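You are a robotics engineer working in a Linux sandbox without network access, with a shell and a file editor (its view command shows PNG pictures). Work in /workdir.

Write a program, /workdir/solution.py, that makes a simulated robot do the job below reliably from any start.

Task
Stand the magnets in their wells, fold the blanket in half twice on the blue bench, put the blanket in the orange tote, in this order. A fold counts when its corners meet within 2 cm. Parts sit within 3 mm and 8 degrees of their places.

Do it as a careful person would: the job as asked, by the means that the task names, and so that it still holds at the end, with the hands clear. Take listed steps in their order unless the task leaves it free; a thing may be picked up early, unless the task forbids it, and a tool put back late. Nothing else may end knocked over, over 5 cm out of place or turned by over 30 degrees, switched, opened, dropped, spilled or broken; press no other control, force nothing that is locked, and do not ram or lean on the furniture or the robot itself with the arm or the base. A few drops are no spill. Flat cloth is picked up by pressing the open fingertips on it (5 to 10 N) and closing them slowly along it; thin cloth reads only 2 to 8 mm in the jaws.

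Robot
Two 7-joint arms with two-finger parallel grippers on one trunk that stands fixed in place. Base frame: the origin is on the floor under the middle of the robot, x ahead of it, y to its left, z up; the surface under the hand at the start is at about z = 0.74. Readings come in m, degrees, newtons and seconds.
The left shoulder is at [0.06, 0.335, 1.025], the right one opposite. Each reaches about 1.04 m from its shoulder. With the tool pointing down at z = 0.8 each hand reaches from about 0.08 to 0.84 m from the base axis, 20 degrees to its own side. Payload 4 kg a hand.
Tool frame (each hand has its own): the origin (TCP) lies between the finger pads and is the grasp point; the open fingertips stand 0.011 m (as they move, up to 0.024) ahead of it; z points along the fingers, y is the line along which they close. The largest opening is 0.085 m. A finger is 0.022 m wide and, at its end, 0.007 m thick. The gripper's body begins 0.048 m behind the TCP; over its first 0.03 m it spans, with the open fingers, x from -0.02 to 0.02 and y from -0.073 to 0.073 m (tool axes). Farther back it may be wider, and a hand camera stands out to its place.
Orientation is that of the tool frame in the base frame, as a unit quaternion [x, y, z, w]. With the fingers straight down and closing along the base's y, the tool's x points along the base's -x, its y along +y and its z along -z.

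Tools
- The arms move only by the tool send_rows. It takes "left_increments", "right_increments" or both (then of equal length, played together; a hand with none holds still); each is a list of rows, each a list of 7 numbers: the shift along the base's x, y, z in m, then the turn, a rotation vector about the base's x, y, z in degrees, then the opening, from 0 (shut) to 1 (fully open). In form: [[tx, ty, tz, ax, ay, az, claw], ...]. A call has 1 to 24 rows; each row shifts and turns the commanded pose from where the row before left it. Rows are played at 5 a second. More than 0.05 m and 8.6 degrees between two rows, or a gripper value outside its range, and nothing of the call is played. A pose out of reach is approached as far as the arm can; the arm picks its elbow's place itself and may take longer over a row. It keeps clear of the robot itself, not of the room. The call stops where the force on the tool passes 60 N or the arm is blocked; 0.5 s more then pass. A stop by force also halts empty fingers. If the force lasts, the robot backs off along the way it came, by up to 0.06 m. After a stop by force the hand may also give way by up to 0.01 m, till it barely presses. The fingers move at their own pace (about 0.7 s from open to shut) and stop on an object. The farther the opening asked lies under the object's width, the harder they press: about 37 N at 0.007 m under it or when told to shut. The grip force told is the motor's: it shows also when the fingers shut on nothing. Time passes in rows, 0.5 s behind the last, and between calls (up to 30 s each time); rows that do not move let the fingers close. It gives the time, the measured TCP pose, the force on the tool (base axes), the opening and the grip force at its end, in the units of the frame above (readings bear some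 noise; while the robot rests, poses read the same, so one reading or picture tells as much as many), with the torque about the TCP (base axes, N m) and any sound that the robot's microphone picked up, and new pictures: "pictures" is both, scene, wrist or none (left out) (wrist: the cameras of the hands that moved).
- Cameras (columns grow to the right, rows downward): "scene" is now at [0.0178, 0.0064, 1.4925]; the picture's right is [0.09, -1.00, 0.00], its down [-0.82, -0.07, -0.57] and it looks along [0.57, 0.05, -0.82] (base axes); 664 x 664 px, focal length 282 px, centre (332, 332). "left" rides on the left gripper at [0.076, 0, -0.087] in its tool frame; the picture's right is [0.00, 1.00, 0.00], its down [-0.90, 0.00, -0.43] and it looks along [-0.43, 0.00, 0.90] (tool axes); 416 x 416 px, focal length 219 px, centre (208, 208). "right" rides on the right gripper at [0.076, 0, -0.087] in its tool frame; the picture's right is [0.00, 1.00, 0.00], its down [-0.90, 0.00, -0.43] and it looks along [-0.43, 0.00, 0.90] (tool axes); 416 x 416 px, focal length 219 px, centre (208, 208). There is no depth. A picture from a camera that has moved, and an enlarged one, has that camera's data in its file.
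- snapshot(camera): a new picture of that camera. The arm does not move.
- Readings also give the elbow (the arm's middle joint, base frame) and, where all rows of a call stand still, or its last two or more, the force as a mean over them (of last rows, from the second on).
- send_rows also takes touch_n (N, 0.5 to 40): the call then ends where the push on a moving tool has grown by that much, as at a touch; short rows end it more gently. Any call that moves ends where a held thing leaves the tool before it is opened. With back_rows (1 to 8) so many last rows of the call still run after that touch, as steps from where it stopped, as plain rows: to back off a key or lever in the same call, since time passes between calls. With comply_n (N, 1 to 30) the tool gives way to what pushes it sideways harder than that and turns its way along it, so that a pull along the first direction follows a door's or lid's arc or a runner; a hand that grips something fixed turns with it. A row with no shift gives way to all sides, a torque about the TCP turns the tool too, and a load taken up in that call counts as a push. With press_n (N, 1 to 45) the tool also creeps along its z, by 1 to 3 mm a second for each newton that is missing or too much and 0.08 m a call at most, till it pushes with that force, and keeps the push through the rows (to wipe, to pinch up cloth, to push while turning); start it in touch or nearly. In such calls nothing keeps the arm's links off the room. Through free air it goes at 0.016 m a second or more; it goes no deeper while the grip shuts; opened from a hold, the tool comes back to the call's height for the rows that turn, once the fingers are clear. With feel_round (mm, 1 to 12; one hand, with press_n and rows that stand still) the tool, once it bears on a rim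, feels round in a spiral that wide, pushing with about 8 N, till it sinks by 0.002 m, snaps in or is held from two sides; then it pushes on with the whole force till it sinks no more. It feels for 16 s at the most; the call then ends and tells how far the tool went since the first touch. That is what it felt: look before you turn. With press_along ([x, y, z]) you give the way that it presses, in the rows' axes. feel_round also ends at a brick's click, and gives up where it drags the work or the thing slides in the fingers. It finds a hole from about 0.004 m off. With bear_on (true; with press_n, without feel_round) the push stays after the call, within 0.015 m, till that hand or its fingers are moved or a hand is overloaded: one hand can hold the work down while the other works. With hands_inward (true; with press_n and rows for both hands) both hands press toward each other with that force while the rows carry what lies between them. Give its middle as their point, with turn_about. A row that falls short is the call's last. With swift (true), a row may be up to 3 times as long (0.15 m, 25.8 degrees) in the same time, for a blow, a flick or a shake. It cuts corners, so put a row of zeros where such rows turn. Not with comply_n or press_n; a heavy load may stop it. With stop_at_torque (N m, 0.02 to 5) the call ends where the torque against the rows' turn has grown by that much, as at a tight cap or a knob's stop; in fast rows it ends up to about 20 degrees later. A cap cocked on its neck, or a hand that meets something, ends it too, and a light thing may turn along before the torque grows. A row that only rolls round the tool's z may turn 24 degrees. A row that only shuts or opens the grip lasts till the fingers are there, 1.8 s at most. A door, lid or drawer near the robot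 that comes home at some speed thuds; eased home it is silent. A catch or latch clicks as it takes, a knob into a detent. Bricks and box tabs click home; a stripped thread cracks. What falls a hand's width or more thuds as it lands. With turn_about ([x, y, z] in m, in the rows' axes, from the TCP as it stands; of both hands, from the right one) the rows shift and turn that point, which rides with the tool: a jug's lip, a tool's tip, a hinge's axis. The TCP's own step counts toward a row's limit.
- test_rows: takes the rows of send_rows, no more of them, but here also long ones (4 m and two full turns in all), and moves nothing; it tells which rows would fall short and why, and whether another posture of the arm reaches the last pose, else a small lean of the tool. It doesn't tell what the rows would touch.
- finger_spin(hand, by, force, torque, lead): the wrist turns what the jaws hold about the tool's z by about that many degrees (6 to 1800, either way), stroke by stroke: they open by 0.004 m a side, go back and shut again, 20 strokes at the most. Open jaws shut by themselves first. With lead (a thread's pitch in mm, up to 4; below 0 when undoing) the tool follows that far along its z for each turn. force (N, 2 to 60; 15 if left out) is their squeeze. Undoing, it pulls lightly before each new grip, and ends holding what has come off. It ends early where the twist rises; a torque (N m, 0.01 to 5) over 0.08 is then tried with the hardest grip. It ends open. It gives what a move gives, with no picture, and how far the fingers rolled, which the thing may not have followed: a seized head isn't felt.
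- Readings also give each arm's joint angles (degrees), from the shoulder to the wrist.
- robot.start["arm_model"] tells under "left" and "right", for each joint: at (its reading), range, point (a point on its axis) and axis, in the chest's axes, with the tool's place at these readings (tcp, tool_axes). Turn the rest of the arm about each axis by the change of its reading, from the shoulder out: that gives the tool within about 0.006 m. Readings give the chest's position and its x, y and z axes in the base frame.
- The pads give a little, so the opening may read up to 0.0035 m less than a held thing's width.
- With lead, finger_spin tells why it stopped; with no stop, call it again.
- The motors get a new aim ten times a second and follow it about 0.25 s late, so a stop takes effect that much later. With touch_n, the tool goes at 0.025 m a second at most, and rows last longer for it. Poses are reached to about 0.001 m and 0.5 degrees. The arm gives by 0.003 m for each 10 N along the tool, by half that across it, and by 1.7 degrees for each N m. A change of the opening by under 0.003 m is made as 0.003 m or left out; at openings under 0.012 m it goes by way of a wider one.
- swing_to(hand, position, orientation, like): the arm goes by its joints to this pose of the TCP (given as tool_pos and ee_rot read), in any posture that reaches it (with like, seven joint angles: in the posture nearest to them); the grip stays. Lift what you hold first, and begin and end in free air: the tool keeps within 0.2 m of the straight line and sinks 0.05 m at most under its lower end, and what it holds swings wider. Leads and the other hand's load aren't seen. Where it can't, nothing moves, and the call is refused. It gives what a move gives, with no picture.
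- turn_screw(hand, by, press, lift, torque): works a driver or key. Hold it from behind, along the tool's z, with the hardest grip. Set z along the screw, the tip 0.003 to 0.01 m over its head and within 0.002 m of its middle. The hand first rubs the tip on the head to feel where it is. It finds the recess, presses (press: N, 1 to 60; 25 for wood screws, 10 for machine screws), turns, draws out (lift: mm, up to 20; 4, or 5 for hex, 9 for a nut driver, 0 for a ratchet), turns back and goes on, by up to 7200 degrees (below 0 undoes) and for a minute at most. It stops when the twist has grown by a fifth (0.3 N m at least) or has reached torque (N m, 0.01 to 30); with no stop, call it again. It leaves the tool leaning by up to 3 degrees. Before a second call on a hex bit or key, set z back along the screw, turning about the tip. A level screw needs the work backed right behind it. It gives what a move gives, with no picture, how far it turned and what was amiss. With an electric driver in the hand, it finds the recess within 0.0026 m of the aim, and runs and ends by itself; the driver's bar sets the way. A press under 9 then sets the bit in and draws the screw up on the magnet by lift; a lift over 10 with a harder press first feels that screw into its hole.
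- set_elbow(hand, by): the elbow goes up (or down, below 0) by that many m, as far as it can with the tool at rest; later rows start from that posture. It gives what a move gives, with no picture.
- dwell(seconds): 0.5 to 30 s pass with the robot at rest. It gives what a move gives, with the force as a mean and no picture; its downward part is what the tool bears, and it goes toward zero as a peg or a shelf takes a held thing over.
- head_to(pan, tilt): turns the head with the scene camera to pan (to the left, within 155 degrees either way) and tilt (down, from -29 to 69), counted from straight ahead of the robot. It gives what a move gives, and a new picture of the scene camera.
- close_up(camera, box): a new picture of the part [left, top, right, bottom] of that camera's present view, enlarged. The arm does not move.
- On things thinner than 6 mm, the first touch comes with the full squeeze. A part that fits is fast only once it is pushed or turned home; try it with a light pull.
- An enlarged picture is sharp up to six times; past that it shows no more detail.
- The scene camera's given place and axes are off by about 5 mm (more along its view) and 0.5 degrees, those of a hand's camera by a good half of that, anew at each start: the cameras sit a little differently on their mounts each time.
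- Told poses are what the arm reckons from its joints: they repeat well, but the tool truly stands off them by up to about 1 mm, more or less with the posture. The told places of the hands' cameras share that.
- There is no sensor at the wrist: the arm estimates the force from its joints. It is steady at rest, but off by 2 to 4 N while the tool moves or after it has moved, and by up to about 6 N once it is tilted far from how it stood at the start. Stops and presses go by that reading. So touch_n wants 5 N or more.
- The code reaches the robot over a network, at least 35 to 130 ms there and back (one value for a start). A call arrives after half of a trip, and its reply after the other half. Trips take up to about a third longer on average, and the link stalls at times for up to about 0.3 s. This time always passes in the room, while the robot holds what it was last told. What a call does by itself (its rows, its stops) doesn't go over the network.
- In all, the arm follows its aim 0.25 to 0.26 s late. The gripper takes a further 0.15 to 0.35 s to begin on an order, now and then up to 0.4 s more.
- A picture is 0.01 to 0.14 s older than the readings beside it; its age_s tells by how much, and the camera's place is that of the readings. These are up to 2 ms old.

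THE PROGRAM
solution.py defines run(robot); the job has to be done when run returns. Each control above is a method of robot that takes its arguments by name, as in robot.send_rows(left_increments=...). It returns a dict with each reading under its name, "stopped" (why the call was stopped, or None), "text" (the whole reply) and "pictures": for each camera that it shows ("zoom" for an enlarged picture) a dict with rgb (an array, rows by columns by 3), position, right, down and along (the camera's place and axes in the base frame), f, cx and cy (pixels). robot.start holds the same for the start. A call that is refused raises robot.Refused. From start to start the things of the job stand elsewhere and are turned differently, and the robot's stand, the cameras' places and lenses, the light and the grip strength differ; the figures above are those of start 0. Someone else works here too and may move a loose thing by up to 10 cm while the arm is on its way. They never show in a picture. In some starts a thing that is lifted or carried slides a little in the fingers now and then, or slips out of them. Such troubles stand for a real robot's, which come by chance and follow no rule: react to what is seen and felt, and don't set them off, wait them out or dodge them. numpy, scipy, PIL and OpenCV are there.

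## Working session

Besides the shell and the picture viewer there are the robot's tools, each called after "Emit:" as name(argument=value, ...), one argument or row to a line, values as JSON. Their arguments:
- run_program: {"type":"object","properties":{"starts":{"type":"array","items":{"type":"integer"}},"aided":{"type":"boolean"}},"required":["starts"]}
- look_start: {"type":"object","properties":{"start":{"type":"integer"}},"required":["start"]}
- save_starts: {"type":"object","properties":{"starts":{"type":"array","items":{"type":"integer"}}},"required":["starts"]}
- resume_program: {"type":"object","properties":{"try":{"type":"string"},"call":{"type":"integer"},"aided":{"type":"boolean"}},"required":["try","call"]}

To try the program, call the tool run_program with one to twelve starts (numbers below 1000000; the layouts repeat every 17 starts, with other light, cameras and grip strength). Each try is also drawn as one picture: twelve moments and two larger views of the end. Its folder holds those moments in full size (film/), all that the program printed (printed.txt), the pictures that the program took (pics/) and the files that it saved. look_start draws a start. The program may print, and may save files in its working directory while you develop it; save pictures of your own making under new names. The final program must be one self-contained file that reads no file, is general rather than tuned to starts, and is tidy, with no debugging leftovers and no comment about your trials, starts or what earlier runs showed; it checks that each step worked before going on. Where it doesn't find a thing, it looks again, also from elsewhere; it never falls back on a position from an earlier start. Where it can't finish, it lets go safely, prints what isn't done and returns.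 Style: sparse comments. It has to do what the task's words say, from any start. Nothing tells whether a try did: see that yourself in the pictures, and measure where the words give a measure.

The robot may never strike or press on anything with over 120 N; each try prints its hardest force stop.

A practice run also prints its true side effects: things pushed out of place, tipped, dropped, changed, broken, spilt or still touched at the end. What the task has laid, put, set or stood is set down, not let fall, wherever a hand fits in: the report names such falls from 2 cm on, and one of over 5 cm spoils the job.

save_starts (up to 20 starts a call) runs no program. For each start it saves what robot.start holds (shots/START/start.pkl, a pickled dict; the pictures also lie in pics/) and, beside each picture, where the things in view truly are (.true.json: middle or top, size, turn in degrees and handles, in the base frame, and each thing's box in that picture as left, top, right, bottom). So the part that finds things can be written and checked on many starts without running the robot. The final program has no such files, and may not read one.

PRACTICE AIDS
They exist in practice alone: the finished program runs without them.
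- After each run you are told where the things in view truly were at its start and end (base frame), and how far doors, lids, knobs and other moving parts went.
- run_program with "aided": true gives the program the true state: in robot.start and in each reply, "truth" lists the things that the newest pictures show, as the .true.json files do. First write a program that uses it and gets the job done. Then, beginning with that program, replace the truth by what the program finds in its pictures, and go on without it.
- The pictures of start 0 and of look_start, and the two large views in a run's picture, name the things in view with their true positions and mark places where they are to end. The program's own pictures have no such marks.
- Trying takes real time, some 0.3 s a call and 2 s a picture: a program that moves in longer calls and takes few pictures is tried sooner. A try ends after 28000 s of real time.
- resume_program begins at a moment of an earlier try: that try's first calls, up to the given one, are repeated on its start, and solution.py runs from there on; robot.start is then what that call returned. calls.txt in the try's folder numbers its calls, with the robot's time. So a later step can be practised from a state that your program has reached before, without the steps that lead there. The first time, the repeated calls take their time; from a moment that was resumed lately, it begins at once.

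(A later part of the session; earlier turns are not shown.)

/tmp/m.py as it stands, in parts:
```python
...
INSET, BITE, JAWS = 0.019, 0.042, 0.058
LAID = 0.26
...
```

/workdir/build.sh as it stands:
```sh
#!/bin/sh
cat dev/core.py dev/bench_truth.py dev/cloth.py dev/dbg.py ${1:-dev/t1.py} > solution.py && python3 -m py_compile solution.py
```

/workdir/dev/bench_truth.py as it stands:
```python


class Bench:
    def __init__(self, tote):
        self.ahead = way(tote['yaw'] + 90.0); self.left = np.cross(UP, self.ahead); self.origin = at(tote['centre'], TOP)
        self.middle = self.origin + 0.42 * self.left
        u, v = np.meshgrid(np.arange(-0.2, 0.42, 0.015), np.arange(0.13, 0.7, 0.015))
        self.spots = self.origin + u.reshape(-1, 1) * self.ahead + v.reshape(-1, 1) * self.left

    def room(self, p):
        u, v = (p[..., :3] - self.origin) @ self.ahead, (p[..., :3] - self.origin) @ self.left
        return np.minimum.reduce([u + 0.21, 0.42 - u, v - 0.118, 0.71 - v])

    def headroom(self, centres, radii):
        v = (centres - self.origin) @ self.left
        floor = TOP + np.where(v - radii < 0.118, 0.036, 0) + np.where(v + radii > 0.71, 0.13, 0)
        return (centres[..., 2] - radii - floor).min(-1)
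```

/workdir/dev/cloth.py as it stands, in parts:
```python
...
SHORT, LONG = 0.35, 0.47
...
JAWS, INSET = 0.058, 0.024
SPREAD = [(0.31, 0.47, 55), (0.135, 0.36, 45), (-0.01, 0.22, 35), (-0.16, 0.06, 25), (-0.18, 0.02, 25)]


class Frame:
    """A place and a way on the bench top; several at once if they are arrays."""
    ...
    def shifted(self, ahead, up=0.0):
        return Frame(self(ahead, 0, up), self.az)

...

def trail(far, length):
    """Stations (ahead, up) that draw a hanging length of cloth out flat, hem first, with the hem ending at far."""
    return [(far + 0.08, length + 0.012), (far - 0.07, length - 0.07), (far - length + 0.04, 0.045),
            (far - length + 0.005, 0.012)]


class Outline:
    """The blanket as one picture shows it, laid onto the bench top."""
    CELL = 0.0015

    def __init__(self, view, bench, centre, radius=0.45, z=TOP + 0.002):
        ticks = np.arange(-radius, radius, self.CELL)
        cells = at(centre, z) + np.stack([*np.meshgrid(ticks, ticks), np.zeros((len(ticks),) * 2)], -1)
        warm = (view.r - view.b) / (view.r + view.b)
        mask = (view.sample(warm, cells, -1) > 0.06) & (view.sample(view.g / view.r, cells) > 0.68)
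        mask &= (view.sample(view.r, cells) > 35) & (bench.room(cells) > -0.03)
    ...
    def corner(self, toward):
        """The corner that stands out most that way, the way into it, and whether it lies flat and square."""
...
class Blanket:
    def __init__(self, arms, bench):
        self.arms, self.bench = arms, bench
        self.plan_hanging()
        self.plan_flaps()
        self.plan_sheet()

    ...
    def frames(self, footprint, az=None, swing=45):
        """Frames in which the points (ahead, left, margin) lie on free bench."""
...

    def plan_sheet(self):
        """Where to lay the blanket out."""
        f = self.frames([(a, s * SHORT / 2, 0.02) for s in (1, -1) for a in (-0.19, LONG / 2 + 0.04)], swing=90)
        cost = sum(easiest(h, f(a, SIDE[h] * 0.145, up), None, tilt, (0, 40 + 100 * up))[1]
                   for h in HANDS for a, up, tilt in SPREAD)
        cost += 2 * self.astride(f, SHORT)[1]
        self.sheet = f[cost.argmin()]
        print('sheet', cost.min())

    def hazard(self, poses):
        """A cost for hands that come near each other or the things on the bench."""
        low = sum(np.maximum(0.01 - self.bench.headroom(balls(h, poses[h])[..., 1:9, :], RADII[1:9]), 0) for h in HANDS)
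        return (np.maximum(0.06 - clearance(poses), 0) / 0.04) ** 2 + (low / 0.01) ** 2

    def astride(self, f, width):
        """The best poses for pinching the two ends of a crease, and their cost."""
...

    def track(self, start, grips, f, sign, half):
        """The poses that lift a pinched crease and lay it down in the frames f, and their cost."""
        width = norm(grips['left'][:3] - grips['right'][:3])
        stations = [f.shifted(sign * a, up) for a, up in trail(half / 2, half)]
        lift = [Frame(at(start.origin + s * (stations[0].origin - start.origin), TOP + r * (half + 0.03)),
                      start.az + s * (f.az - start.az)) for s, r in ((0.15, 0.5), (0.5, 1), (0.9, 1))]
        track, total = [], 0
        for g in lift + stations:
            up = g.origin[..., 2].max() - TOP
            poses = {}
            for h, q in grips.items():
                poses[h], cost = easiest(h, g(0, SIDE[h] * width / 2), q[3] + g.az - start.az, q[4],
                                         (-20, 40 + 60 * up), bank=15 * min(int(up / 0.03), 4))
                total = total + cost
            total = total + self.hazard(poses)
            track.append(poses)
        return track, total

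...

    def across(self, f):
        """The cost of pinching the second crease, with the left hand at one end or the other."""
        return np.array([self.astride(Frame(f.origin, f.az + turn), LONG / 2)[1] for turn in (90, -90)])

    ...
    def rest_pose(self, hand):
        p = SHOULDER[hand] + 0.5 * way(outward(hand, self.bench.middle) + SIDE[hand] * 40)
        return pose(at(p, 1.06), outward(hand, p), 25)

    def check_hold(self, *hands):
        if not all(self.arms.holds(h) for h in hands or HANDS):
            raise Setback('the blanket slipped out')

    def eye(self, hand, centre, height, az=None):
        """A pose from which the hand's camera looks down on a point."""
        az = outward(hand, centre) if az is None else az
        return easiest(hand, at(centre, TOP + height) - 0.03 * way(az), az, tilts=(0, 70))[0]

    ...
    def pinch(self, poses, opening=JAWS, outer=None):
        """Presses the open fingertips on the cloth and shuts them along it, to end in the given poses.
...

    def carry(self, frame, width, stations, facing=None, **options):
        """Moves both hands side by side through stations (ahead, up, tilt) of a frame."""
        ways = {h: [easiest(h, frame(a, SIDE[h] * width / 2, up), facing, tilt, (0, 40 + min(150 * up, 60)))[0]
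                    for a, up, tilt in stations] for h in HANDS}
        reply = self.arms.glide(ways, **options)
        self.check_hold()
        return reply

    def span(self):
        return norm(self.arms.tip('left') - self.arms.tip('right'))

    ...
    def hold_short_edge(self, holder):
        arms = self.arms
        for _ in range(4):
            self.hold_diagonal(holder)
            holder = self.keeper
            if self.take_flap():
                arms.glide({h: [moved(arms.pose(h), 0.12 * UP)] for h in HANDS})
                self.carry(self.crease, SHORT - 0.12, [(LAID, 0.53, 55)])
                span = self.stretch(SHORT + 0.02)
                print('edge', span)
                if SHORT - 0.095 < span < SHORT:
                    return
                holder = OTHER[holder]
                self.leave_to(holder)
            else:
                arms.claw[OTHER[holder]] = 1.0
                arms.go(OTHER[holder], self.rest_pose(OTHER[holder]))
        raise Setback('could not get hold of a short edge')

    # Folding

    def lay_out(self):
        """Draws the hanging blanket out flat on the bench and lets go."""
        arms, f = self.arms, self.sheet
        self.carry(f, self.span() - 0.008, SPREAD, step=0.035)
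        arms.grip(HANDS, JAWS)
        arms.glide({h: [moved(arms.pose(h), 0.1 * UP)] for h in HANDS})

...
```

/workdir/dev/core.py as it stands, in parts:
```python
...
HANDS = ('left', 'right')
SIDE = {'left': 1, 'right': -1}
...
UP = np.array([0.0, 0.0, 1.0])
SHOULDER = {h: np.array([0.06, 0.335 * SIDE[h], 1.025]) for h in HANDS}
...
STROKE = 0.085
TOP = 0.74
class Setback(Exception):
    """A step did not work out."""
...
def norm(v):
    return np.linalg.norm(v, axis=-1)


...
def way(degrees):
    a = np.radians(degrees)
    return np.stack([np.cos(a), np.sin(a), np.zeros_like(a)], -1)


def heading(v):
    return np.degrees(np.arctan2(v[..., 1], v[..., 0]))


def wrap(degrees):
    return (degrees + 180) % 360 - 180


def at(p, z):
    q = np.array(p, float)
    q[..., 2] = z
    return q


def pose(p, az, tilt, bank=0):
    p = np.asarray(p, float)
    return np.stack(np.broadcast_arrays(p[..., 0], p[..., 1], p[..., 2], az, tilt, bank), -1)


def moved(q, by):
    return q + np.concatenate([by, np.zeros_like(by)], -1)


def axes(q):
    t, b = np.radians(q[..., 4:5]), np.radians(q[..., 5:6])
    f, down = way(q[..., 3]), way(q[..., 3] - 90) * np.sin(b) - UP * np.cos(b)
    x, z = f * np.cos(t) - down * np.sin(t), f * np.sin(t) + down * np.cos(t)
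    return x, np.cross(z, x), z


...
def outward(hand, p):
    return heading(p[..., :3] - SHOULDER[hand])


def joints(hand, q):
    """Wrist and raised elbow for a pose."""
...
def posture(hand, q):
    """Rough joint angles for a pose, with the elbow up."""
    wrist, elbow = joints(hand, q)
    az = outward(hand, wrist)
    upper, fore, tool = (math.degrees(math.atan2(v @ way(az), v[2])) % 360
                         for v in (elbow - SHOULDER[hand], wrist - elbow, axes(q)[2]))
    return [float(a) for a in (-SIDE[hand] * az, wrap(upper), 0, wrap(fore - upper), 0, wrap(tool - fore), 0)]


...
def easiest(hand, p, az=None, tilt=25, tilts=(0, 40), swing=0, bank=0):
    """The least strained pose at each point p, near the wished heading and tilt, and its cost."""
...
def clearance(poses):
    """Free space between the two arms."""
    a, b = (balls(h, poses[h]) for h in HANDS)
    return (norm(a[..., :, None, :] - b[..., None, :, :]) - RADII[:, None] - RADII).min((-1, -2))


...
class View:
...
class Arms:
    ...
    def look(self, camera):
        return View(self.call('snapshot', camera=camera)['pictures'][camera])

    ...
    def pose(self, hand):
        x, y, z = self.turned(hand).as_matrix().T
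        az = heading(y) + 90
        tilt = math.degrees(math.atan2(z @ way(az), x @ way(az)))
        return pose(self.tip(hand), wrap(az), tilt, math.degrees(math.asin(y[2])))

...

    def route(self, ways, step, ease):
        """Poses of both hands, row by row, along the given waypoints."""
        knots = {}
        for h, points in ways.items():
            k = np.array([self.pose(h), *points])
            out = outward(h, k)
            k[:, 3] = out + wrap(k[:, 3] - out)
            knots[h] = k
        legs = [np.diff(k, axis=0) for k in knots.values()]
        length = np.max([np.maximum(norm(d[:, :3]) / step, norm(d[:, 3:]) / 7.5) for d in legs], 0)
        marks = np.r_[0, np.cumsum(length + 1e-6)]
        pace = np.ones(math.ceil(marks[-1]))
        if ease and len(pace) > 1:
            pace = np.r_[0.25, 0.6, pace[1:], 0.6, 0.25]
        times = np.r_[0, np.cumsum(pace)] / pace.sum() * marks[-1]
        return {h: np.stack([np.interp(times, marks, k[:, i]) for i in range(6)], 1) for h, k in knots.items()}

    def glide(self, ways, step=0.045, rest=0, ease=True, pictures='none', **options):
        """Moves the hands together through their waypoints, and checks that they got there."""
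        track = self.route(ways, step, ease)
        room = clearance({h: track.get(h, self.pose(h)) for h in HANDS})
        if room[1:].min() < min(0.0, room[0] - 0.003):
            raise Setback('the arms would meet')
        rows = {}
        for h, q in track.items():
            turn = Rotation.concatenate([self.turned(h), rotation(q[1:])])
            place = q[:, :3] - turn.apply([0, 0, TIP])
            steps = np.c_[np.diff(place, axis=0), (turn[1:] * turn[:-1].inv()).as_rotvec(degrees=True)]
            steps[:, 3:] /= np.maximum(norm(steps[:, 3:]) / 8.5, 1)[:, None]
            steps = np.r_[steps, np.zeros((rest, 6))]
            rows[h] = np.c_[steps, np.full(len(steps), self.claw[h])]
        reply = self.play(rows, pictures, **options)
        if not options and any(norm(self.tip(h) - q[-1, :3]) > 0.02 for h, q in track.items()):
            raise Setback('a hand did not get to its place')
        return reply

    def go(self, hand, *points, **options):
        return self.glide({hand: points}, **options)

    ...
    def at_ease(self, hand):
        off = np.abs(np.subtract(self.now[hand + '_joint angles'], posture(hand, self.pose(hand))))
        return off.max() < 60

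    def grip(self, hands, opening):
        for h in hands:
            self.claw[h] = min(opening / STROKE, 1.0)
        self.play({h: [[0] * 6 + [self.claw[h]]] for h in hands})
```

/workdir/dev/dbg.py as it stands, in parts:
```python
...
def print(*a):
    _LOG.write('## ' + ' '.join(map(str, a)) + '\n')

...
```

```bash
cd /workdir; python3 - <<'EOF'
s=open('dev/core.py').read()
def rep(a,b):
    global s
    assert s.count(a)==1,(a,s.count(a))
    s=s.replace(a,b)
rep('''    return [float(a) for a in (-SIDE[hand] * az, wrap(upper), 0, wrap(fore - upper), 0, wrap(tool - fore), 0)]''',
'''    roll = SIDE[hand] * (az - heading(axes(q)[1]) - 90)
    return [float(wrap(a)) for a in (-SIDE[hand] * az, upper, 0, fore - upper, 0, max(wrap(tool - fore), 10), roll)]''')
rep('''        off = np.abs(np.subtract(self.now[hand + '_joint angles'], posture(hand, self.pose(hand))))
        return off.max() < 60
''','''        angles = self.now[hand + '_joint angles']
        sag = norm(self.now[hand + '_elbow'] - joints(hand, self.pose(hand))[1])
        return sag < 0.12 and angles[1] * angles[5] != 0 and angles[5] > 0 and max(abs(angles[2]), abs(angles[4])) < 80
'''.replace(" and angles[1] * angles[5] != 0",""))
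rep('''    def glide(self, ways,''','''    def room(self, track):
        """Free space between the arms at each row of a route."""
        return clearance({h: track.get(h, self.pose(h)) for h in HANDS})

    def glide(self, ways,''')
rep("room = clearance({h: track.get(h, self.pose(h)) for h in HANDS})\n        if room[1:]","room = self.room(track)\n        if room[1:]")
rep("def route(self, ways, step, ease):","def route(self, ways, step=0.045, ease=False):")
open('dev/core.py','w').write(s)

s=open('dev/cloth.py').read()
rep('''SPREAD = [(0.31, 0.47, 55), (0.135, 0.36, 45), (-0.01, 0.22, 35), (-0.16, 0.06, 25), (-0.18, 0.02, 25)]
''','''GATHER, HEM, BITE, LAID = 0.03, 0.016, 0.04, 0.26
''')
a=s.index('def trail(far'); b=s.index('class Outline')
s=s[:a]+'''def trail(far, hang):
    """Stations (ahead, up) that draw hanging cloth out flat, hem first, with the hem ending at far."""
    return [(far + 0.07, hang + 0.025), (far - 0.07, hang - 0.055), (far - hang + 0.035, 0.04), (far - hang, 0.012)]


'''+s[b:]
rep("self.plan_sheet()","self.plan_stage()")
a=s.index('    def plan_sheet(self):'); b=s.index('    def hazard(')
s=s[:a]+'''    def plan_stage(self):
        """Where to lay the blanket's free end flat for the first time."""
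        f = self.frames([(a, s * (SHORT / 2 + 0.04), 0.02) for s in (1, -1) for a in (0, LAID)])
        cost = sum(easiest(h, f(a, SIDE[h] * 0.135, up), f.az, tilts=tilts, swing=swing)[1] for h in HANDS
                   for a, up, tilts, swing in ((LAID + 0.07, 0.48, (20, 90), 30), (0, 0.2, (0, 50), 30), (LAID, 0, (10, 40), 0)))
        self.stage = f[cost.argmin()]
        print('stage', cost.min())

'''+s[b:]
a=s.index('    def track(self'); b=s.index('    def across(')
s=s[:a]+'''    def track(self, start, grips, f, sign, length):
        """The poses that lift the held line and lay the hanging length down in the frames f, and their cost."""
        width = norm(grips['left'][:3] - grips['right'][:3])
        by_hem = length > LONG / 2
        hang = length - (HEM if by_hem else GATHER)
        stations = [f.shifted(sign * a, up) for a, up in trail(length / 2, hang)]
        lift = [Frame(at(start.origin + s * (stations[0].origin - start.origin), TOP + r * (hang + 0.045)),
                      start.az + s * (f.az - start.az)) for s, r in ((0.15, 0.5), (0.5, 1), (0.9, 1))]
        track, total = [], 0
        for g in lift + stations:
            up = g.origin[..., 2].max() - TOP
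            leeway = 15 * min(int(up / 0.03), 4)
            freedom = {'swing': min(leeway, 45)} if by_hem else {'bank': leeway}
            poses = {}
            for h, q in grips.items():
                poses[h], cost = easiest(h, g(0, SIDE[h] * width / 2), q[3] + g.az - start.az, q[4] + 60 * up * by_hem,
                                         (-20, 40 + 100 * up), **freedom)
                total = total + cost
            total = total + self.hazard(poses)
            track.append(poses)
        return track, total

    def plan_laying(self, start, grips, length, width, outlook):
        """Where to lay the hanging piece down, and which way its hem trails."""
        f = self.frames([(a * length / 2, s * width / 2, 0.025) for s in (1, -1) for a in (1, -1)], start.az, 60)
        common = outlook(f) + norm(f.origin - start.origin) + abs(f.az - start.az) / 300
        signs = (1,) if length > LONG / 2 else (1, -1)
        cost = []
        for sign in signs:
            room = np.min([self.bench.room(f(sign * (length / 2 + 0.05), s * width / 2)) for s in (1, -1)], 0)
            cost.append(common + self.track(start, grips, f, sign, length)[1] + 200 * np.maximum(0.01 - room, 0))
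        side, best = np.unravel_index(np.argmin(cost), np.shape(cost))
        print('laying', np.min(cost), f[best].origin, f[best].az, signs[side])
        return f[best], signs[side]

'''+s[b:]
a=s.index('    def carry('); b=s.index('    def span(')
s=s[:a]+'''    def carry(self, frame, width, stations, facing=None, **options):
        """Moves both hands side by side through stations (ahead, up, tilt) of a frame."""
        ways = {h: [easiest(h, frame(a, SIDE[h] * width / 2, up), facing, tilt, (0, 40 + min(150 * up, 60)),
                            0 if facing is None else 30)[0] for a, up, tilt in stations] for h in HANDS}
        reply = self.arms.glide(ways, **options)
        self.check_hold()
        return reply

'''+s[b:]
rep("self.carry(self.crease, SHORT - 0.12","self.carry(self.stage, SHORT - 0.12")
a=s.index('    # Folding')
s=s[:a]+'''    # Looking at the flat blanket

    def reach(self, goals):
        """Takes empty hands to their poses, by way of their rests if they are in each other's way."""
        arms = self.arms
        for h in HANDS:
            arms.claw[h] = 1.0
        goals = {h: goals.get(h, self.rest_pose(h)) for h in HANDS}
        cramped = [h for h in HANDS if not arms.at_ease(h)]
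        direct = arms.room(arms.route({h: [goals[h]] for h in HANDS}))
        if cramped or direct.min() < min(0.04, direct[0] - 0.005, direct[-1] - 0.005):
            for h in sorted(HANDS, key=lambda h: -arms.room(arms.route({h: [self.rest_pose(h)]})).min()):
                (arms.swing if h in cramped else arms.go)(h, self.rest_pose(h))
        pictures = arms.glide({h: [goals[h]] for h in HANDS}, pictures='wrist')['pictures']
        return {h: View(pictures[h]) if h in pictures else arms.look(h) for h in HANDS}

    def inspect(self, centre, height):
        """The outline from above, by the hand that gets there more easily."""
        hand = min(HANDS, key=lambda h: easiest(h, at(centre, TOP + height), tilts=(0, 70))[1])
        view = self.reach({hand: self.eye(hand, centre - 0.05 * way(outward(hand, centre)), height)})[hand]
        return Outline(view, self.bench, centre)

    def corners(self, outlines, f, ends=(1, -1)):
        """The corners on each hand's side, at the given ends of the piece, and whether all lie flat."""
        found = {h: [outlines[h].corner(way(f.az + SIDE[h] * (90 - 45 * e))) for e in ends] for h in HANDS}
        print('corners', [(c[0][:2], c[2]) for h in HANDS for c in found[h]])
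        return {h: at([c[0] for c in found[h]], TOP) for h in HANDS}, all(c[2] for h in HANDS for c in found[h])

    # Folding

    def lay_hem(self):
        """Draws the hanging blanket's lower end flat on the bench and lets go; gives the place of that hem."""
        arms, f, width, hang = self.arms, self.stage, self.span() - 0.008, LONG - 0.035
        stations = [(LAID + 0.07, hang + 0.03, 50), (LAID - 0.06, hang - 0.06, 45), (LAID - 0.18, hang - 0.18, 35)]
        for _ in range(3):
            pictures = self.carry(f, width, stations, f.az, step=0.035, pictures='wrist')['pictures']
            outlines = {h: Outline(View(pictures[h]), self.bench, f(LAID, SIDE[h] * SHORT / 2), 0.12) for h in HANDS}
            corners, flat = self.corners(outlines, f, [1])
            if flat and norm(corners['left'] - corners['right']) > SHORT - 0.015:
                break
        else:
            raise Setback('the hem does not lie flat')
        self.carry(f, width, [(0, 0.17, 25), (0.06, 0.09, 25), (0.1, 0.02, 25)], f.az, step=0.03)
        arms.grip(HANDS, JAWS)
        arms.glide({h: [moved(arms.pose(h), 0.1 * UP)] for h in HANDS})
        return line(corners['left'][0], corners['right'][0])

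    def pinch_hem(self, edge):
        """Takes the two corners of a flat short edge."""
        for _ in range(3):
            spots = {h: edge(0, SIDE[h] * SHORT / 2) for h in HANDS}
            views = self.reach({h: self.eye(h, spots[h], 0.1, edge.az) for h in HANDS})
            corners, flat = self.corners({h: Outline(views[h], self.bench, spots[h], 0.14) for h in HANDS}, edge, [1])
            edge = line(corners['left'][0], corners['right'][0])
            grips = {h: easiest(h, corners[h][0] - HEM * edge.ahead - SIDE[h] * BITE * edge.left, edge.az, 20, (10, 40))[0]
                     for h in HANDS}
            if self.pinch(grips, outer={h: SIDE[h] * edge.left for h in HANDS}):
                return edge.shifted(-HEM), grips
            self.arms.grip(HANDS, JAWS)
        raise Setback('could not pinch the corners')

    def lay(self, start, grips, length, width, outlook):
        """Lifts what the hands have pinched and draws it out flat at a good place; gives that place."""
        f, sign = self.plan_laying(start, grips, length, width, outlook)
        track = self.track(start, grips, f, sign, length)[0]
        for part, step in ((track[:4], 0.04), (track[4:], 0.03)):
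            self.arms.glide({h: [p[h] for p in part] for h in HANDS}, step=step, rest=2)
            self.check_hold()
        return f, sign

    def slide_off(self, ways):
        """Opens the fingers a little and draws them off the cloth, which lays the pleats flat."""
        arms = self.arms
        arms.grip(ways, 0.03)
        arms.glide({h: [moved(arms.pose(h), d + up * UP) for up in (0, 0.08)] for h, d in ways.items()}, step=0.025)

    def spread(self):
        """From a held short edge to a blanket that lies flat."""
        edge, grips = self.pinch_hem(self.lay_hem())
        f, _ = self.lay(edge, grips, LONG, SHORT, lambda g: 2 * self.astride(g, SHORT)[1])
        self.slide_off({h: SIDE[h] * 0.04 * f.left for h in HANDS})
        return f

    def fold(self, f, corners, length, trust, outlook):
        """Lifts the piece by its crease, so that the halves hang together, and lays it down again."""
        f, width = crease(corners, trust)
        hover = {h: moved(q, (0.6 * length - 0.1) * UP) for h, q in self.astride(f, width)[0].items()}
        views = self.reach(hover)
        corners, flat = self.corners({h: Outline(views[h], self.bench, f.origin) for h in HANDS}, f)
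        f, width = crease(corners, trust)
        print('crease', f.origin, f.az, width)
        grips = self.astride(f, width)[0]
        if not self.pinch(grips, STROKE):
            raise Setback('could not pinch the crease')
        f, sign = self.lay(f, grips, length / 2, width, outlook)
        self.slide_off({h: -sign * 0.045 * f.ahead for h in HANDS})
        return f, sign

    def measure(self, f, length, width):
        """The corners of the piece, which must lie flat and be of the given size."""
        outline = self.inspect(f.origin, 0.1 + 0.45 * max(length, width))
        corners, flat = self.corners({h: outline for h in HANDS}, f)
        print('size', [norm(corners[h][0] - corners[h][1]) for h in HANDS], norm(corners['left'] - corners['right']), outline.area / length / width)
        return corners

    def fold_twice(self, f):
        corners = self.measure(f, LONG, SHORT)
        f, sign = self.fold(f, corners, LONG, {h: 1 for h in HANDS}, lambda g: 2 * self.across(g).min(0))
        turn = (90, -90)[self.across(f).argmin()]
        hinge = sign * turn // 90
        f = Frame(f.origin, f.az + turn)
        corners = self.measure(f, SHORT, LONG / 2)
        f, _ = self.fold(f, corners, SHORT, {h: 0.4 if SIDE[h] == hinge else 1 for h in HANDS},
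                         lambda g: 2 * self.handle(g, hinge)[1])
        corners = self.measure(f, SHORT / 2, LONG / 2)
        return crease(corners, {h: 1 for h in HANDS})[0], hinge

    # Into the tote

    def handle(self, f, hinge):
        """The best pose of the right hand for pinching the packet's closed short side, and its cost."""
        spot = f(0, hinge * (LONG / 4 - 0.036))
        q, cost = zip(*(easiest('right', spot, f.az + turn, 10, (-20, 40)) for turn in (0, 180)))
        return np.where((cost[0] < cost[1])[..., None], *q), np.minimum(*cost)

    def put_away(self, f, hinge):
        arms, tote = self.arms, Frame(self.bench.origin + 0.0275 * self.bench.ahead, heading(self.bench.ahead))
        q = self.handle(f, hinge)[0]
        self.reach({'right': moved(q, 0.08 * UP)})
        if not self.pinch({'right': q}, outer={'right': hinge * f.left}):
            raise Setback('could not pinch the packet')
        hang = LONG / 2 - 0.036
        tracks = [[easiest('right', tote(a, 0, up + 0.006), tote.az + turn, 10, (-20, 30), bank=15 * min(int(up / 0.03), 4))
                   for a, up in trail(LONG / 4, hang)] for turn in (90, -90)]
        track = [p for p, _ in min(tracks, key=lambda t: sum(c for _, c in t))]
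        lifted = easiest('right', at(f.origin, TOP + hang + 0.09), q[3], q[4], (-20, 60), bank=45)[0]
        arms.go('right', lifted, moved(track[0], 0.06 * UP), step=0.035, rest=3, pictures='scene')
        arms.go('right', *track, step=0.03, pictures='both')
        self.slide_off({'right': -0.02 * tote.ahead})
        self.reach({'right': self.eye('right', tote.origin, 0.2)})
'''
rep('''class Outline:
''','''def line(left, right):
    return Frame((left + right) / 2, heading(left - right) - 90)


def crease(corners, trust):
    """The line that best mirrors each side's two corners onto each other, and the width across."""
    left, right = (corners[h].mean(0) for h in HANDS)
    f = line(left, right)

    def misfit(x):
        g = Frame(f(x[0]), f.az + x[1])
        return [trust[h] * e for h, (a, b) in corners.items() for e in ((a + b - 2 * g.origin) @ g.ahead, (a - b) @ g.left)]

    shift, turn = optimize.least_squares(misfit, [0, 0], x_scale=[0.001, 0.2], gtol=1e-14).x
    return Frame(f(shift), f.az + turn), norm(left - right)


class Outline:
''')
open('dev/cloth.py','w').write(s)
EOF
cat > dev/chk_plan.py <<'EOF'
import sys, json, time, pickle
src=''.join(open('/workdir/dev/'+f).read() for f in ('core.py','bench_truth.py','cloth.py'))
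exec(src)
np.set_printoptions(precision=2,suppress=True,linewidth=200)
def show(tr):
    for h in HANDS: print('      ',h[0],' '.join('%.2f(%d,%d,%d)'%(norm(joints(h,p[h])[0]-SHOULDER[h]),wrap(p[h][3]-outward(h,joints(h,p[h])[0])),p[h][4],p[h][5]) for p in tr))
    print('       clr',np.array([clearance(p) for p in tr]))
for s in map(int,sys.argv[1:] or [0,2,3,4,5,1,7,9,14,15]):
    T={t['name']:t for t in (lambda d: d if isinstance(d,list) else d['things'])(json.load(open(f'/workdir/shots/{s}/pics/000_scene.true.json')))}
    bench=Bench(T['tote']); t=time.time()
    print('=====',s)
    b=Blanket(None,bench)
    uv=lambda p: np.array([(p-bench.origin)@bench.ahead,(p-bench.origin)@bench.left])
    H=heading(bench.ahead)
    e=b.stage.shifted(LAID-HEM)
    gr={h: easiest(h, e(0,SIDE[h]*(SHORT/2-BITE)), e.az, 20, (10, 40))[0] for h in HANDS}
    f,sign=b.plan_laying(e,gr,LONG,SHORT,lambda g: 2 * b.astride(g, SHORT)[1])
    print('  stage',uv(b.stage.origin),b.stage.az-H,'sheet',uv(f.origin),f.az-H); show([gr]+b.track(e,gr,f,sign,LONG)[0])
    gr=b.astride(f,SHORT)[0]
    g,sign=b.plan_laying(f,gr,LONG/2,SHORT,lambda f: 2*b.across(f).min(0))
    print('  fold1',uv(g.origin),g.az-H,sign, b.across(g)); show([gr]+b.track(f,gr,g,sign,LONG/2)[0])
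    turn=(90,-90)[b.across(g).argmin()]; hinge=sign*turn//90
    k=Frame(g.origin,g.az+turn)
    gr=b.astride(k,LONG/2)[0]
    g2,sign=b.plan_laying(k,gr,SHORT/2,LONG/2,lambda f: 2*b.handle(f,hinge)[1])
    print('  fold2',k.az-H,uv(g2.origin),g2.az-H,sign,'%.1fs'%(time.time()-t), b.handle(g2,hinge)); show([gr]+b.track(k,gr,g2,sign,SHORT/2)[0])
EOF
python3 dev/chk_plan.py 2 4 1 9 | grep -v laying
```

```text
===== 2
stage 0.5095038103017002
  stage [-0.18  0.36] 0.0 sheet [0.06 0.33] 0.0
       l 0.51(-10,20,0) 0.54(-10,35,0) 0.62(-8,60,0) 0.65(-6,75,0) 0.66(-5,75,0) 0.62(-6,50,0) 0.39(-9,10,0) 0.38(-9,5,0)
       r 0.64(-50,40,0) 0.63(-52,60,0) 0.66(-2,75,0) 0.70(3,90,0) 0.73(5,85,0) 0.65(-23,70,0) 0.51(-64,40,0) 0.50(-65,35,0)
       clr [0.13 0.13 0.17 0.17 0.17 0.15 0.13 0.13]
  fold1 [-0.03  0.34] 7.5 1 [9.91 0.14]
       l 0.62(88,10,0) 0.57(88,10,15) 0.64(90,10,15) 0.58(93,10,30) 0.58(93,10,30) 0.59(93,10,0) 0.47(94,10,0) 0.43(94,10,0)
       r 0.70(61,20,0) 0.64(64,30,15) 0.65(65,30,30) 0.63(68,30,45) 0.64(69,30,45) 0.63(69,30,15) 0.61(63,20,0) 0.58(62,20,0)
       clr [0.12 0.15 0.15 0.15 0.15 0.15 0.12 0.12]
  fold2 -82.5 [-0.    0.28] -82.5 1 6.9s (array([ 0.53,  0.2 ,  0.74, 97.5 , 25.  ,  0.  ]), np.float64(0.037817317292492506))
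       l 0.56(13,10,0) 0.59(16,10,0) 0.60(25,20,0) 0.60(25,20,15) 0.61(27,20,15) 0.62(20,10,0) 0.60(16,10,0) 0.59(13,10,0)
       r 0.61(-61,40,0) 0.59(-59,40,0) 0.55(-54,40,0) 0.49(-47,40,0) 0.47(-45,40,0) 0.56(-55,40,0) 0.59(-57,40,0) 0.62(-59,40,0)
       clr [0.06 0.05 0.05 0.05 0.05 0.06 0.06 0.06]
===== 4
stage 9.967492771430363
  stage [-0.18  0.36] 0.0 sheet [0.1 0.4] 22.5
       l 0.71(0,40,0) 0.67(3,65,0) 0.76(10,90,0) 0.87(-1,90,0) 0.90(0,85,0) 0.76(3,80,0) 0.60(54,40,0) 0.57(34,30,0)
       r 0.44(-26,10,0) 0.50(-27,25,0) 0.62(-19,50,0) 0.64(-6,70,0) 0.65(-2,75,0) 0.63(-3,45,0) 0.37(-4,10,0) 0.36(-4,5,0)
       clr [0.13 0.14 0.14 0.15 0.15 0.16 0.12 0.13]
  fold1 [0.01 0.39] 30.0 1 [ 0.28 87.72]
       l 0.86(-83,40,0) 0.68(-77,30,-45) 0.66(-74,30,-60) 0.68(-72,30,-60) 0.68(-71,30,-60) 0.65(-74,40,-30) 0.61(-74,40,-15) 0.64(-74,40,0)
       r 0.60(-96,10,0) 0.64(-95,10,0) 0.64(-94,10,-15) 0.60(-92,10,-30) 0.60(-92,10,-30) 0.61(-92,10,0) 0.48(-92,10,0) 0.45(-92,10,0)
       clr [0.17 0.17 0.17 0.16 0.16 0.18 0.17 0.17]
  fold2 120.0 [0.03 0.39] 67.5 -1 6.5s (array([ 0.58, -0.3 ,  0.74, 22.5 , 10.  ,  0.  ]), np.float64(0.0))
       l 0.66(53,40,0) 0.64(45,40,0) 0.60(24,40,0) 0.58(-1,40,0) 0.58(-8,40,0) 0.60(-21,40,0) 0.62(-25,40,0) 0.63(-28,40,0)
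       r 0.58(-11,10,0) 0.57(-17,10,0) 0.56(-31,10,0) 0.51(-46,10,0) 0.49(-50,10,0) 0.57(-59,10,0) 0.60(-61,10,0) 0.62(-63,10,0)
       clr [0.06 0.05 0.06 0.06 0.06 0.06 0.06 0.06]
===== 1
stage 0.160141505673024
  stage [-0.15  0.4 ] -7.5 sheet [0.09 0.37] -7.5
       l 0.49(2,15,0) 0.52(2,30,0) 0.64(2,50,0) 0.65(2,65,0) 0.64(2,70,0) 0.61(2,45,0) 0.37(3,5,0) 0.36(3,0,0)
       r 0.53(-44,20,0) 0.56(-47,35,0) 0.63(-23,55,0) 0.63(-17,70,0) 0.64(-15,70,0) 0.63(-43,50,0) 0.42(-63,20,0) 0.40(-68,20,0)
       clr [0.13 0.13 0.15 0.15 0.15 0.13 0.13 0.13]
  fold1 [0.06 0.37] -7.5 -1 [1.01 0.14]
       l 0.57(-95,10,0) 0.57(-95,10,0) 0.55(-96,10,0) 0.48(-97,10,0) 0.45(-97,10,0) 0.53(-95,10,0) 0.60(-94,10,0) 0.63(-94,10,0)
       r 0.57(58,10,0) 0.57(56,10,0) 0.56(51,10,0) 0.51(44,10,0) 0.48(42,10,0) 0.54(54,10,0) 0.59(59,10,0) 0.62(61,10,0)
       clr [0.14 0.14 0.14 0.14 0.14 0.14 0.14 0.14]
  fold2 -97.5 [-0.03  0.36] -97.5 1 6.3s (array([ 0.57,  0.08,  0.74, 82.5 , 10.  ,  0.  ]), np.float64(0.0))
       l 0.60(15,10,0) 0.61(18,10,0) 0.63(25,10,0) 0.64(33,10,0) 0.64(35,10,0) 0.55(22,10,0) 0.52(18,10,0) 0.51(14,10,0)
       r 0.52(-73,40,0) 0.50(-74,40,0) 0.45(-76,40,0) 0.38(-78,40,0) 0.35(-79,40,0) 0.47(-82,40,0) 0.50(-83,40,0) 0.54(-83,40,0)
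       clr [0.06 0.06 0.06 0.06 0.06 0.06 0.06 0.05]
===== 9
stage 0.1282160140050166
  stage [-0.09  0.37] 22.5 sheet [0.1  0.43] 7.5
       l 0.49(61,20,0) 0.54(62,35,0) 0.63(33,50,0) 0.62(18,65,0) 0.63(15,65,0) 0.62(42,45,0) 0.39(66,20,0) 0.38(67,15,0)
       r 0.53(8,15,0) 0.54(8,30,0) 0.64(4,50,0) 0.63(-3,65,0) 0.64(-4,65,0) 0.61(-5,40,0) 0.37(-7,0,0) 0.36(-7,-5,0)
       clr [0.13 0.13 0.15 0.15 0.15 0.13 0.13 0.13]
  fold1 [0.1  0.42] 7.5 -1 [0.14 0.96]
       l 0.53(-58,10,0) 0.53(-56,10,0) 0.54(-51,10,0) 0.50(-44,10,0) 0.48(-42,10,0) 0.53(-54,10,0) 0.58(-60,10,0) 0.61(-61,10,0)
       r 0.55(-99,10,0) 0.54(-99,10,0) 0.54(-100,10,0) 0.48(-101,10,0) 0.45(-101,10,0) 0.53(-98,10,0) 0.60(-97,10,0) 0.63(-96,10,0)
       clr [0.09 0.09 0.09 0.09 0.09 0.09 0.09 0.09]
  fold2 97.5 [-0.    0.39] 90.0 1 6.7s (array([ 0.55, -0.13,  0.74, 90.  , 10.  ,  0.  ]), np.float64(0.0))
       l 0.52(74,40,0) 0.49(73,40,0) 0.45(72,40,0) 0.38(72,40,0) 0.35(72,40,0) 0.46(77,40,0) 0.50(78,40,0) 0.53(79,40,0)
       r 0.60(-16,10,0) 0.61(-19,10,0) 0.62(-27,10,0) 0.62(-37,10,0) 0.61(-39,10,0) 0.51(-26,10,0) 0.48(-22,10,0) 0.47(-18,10,0)
       clr [0.06 0.06 0.06 0.06 0.06 0.06 0.06 0.05]
```

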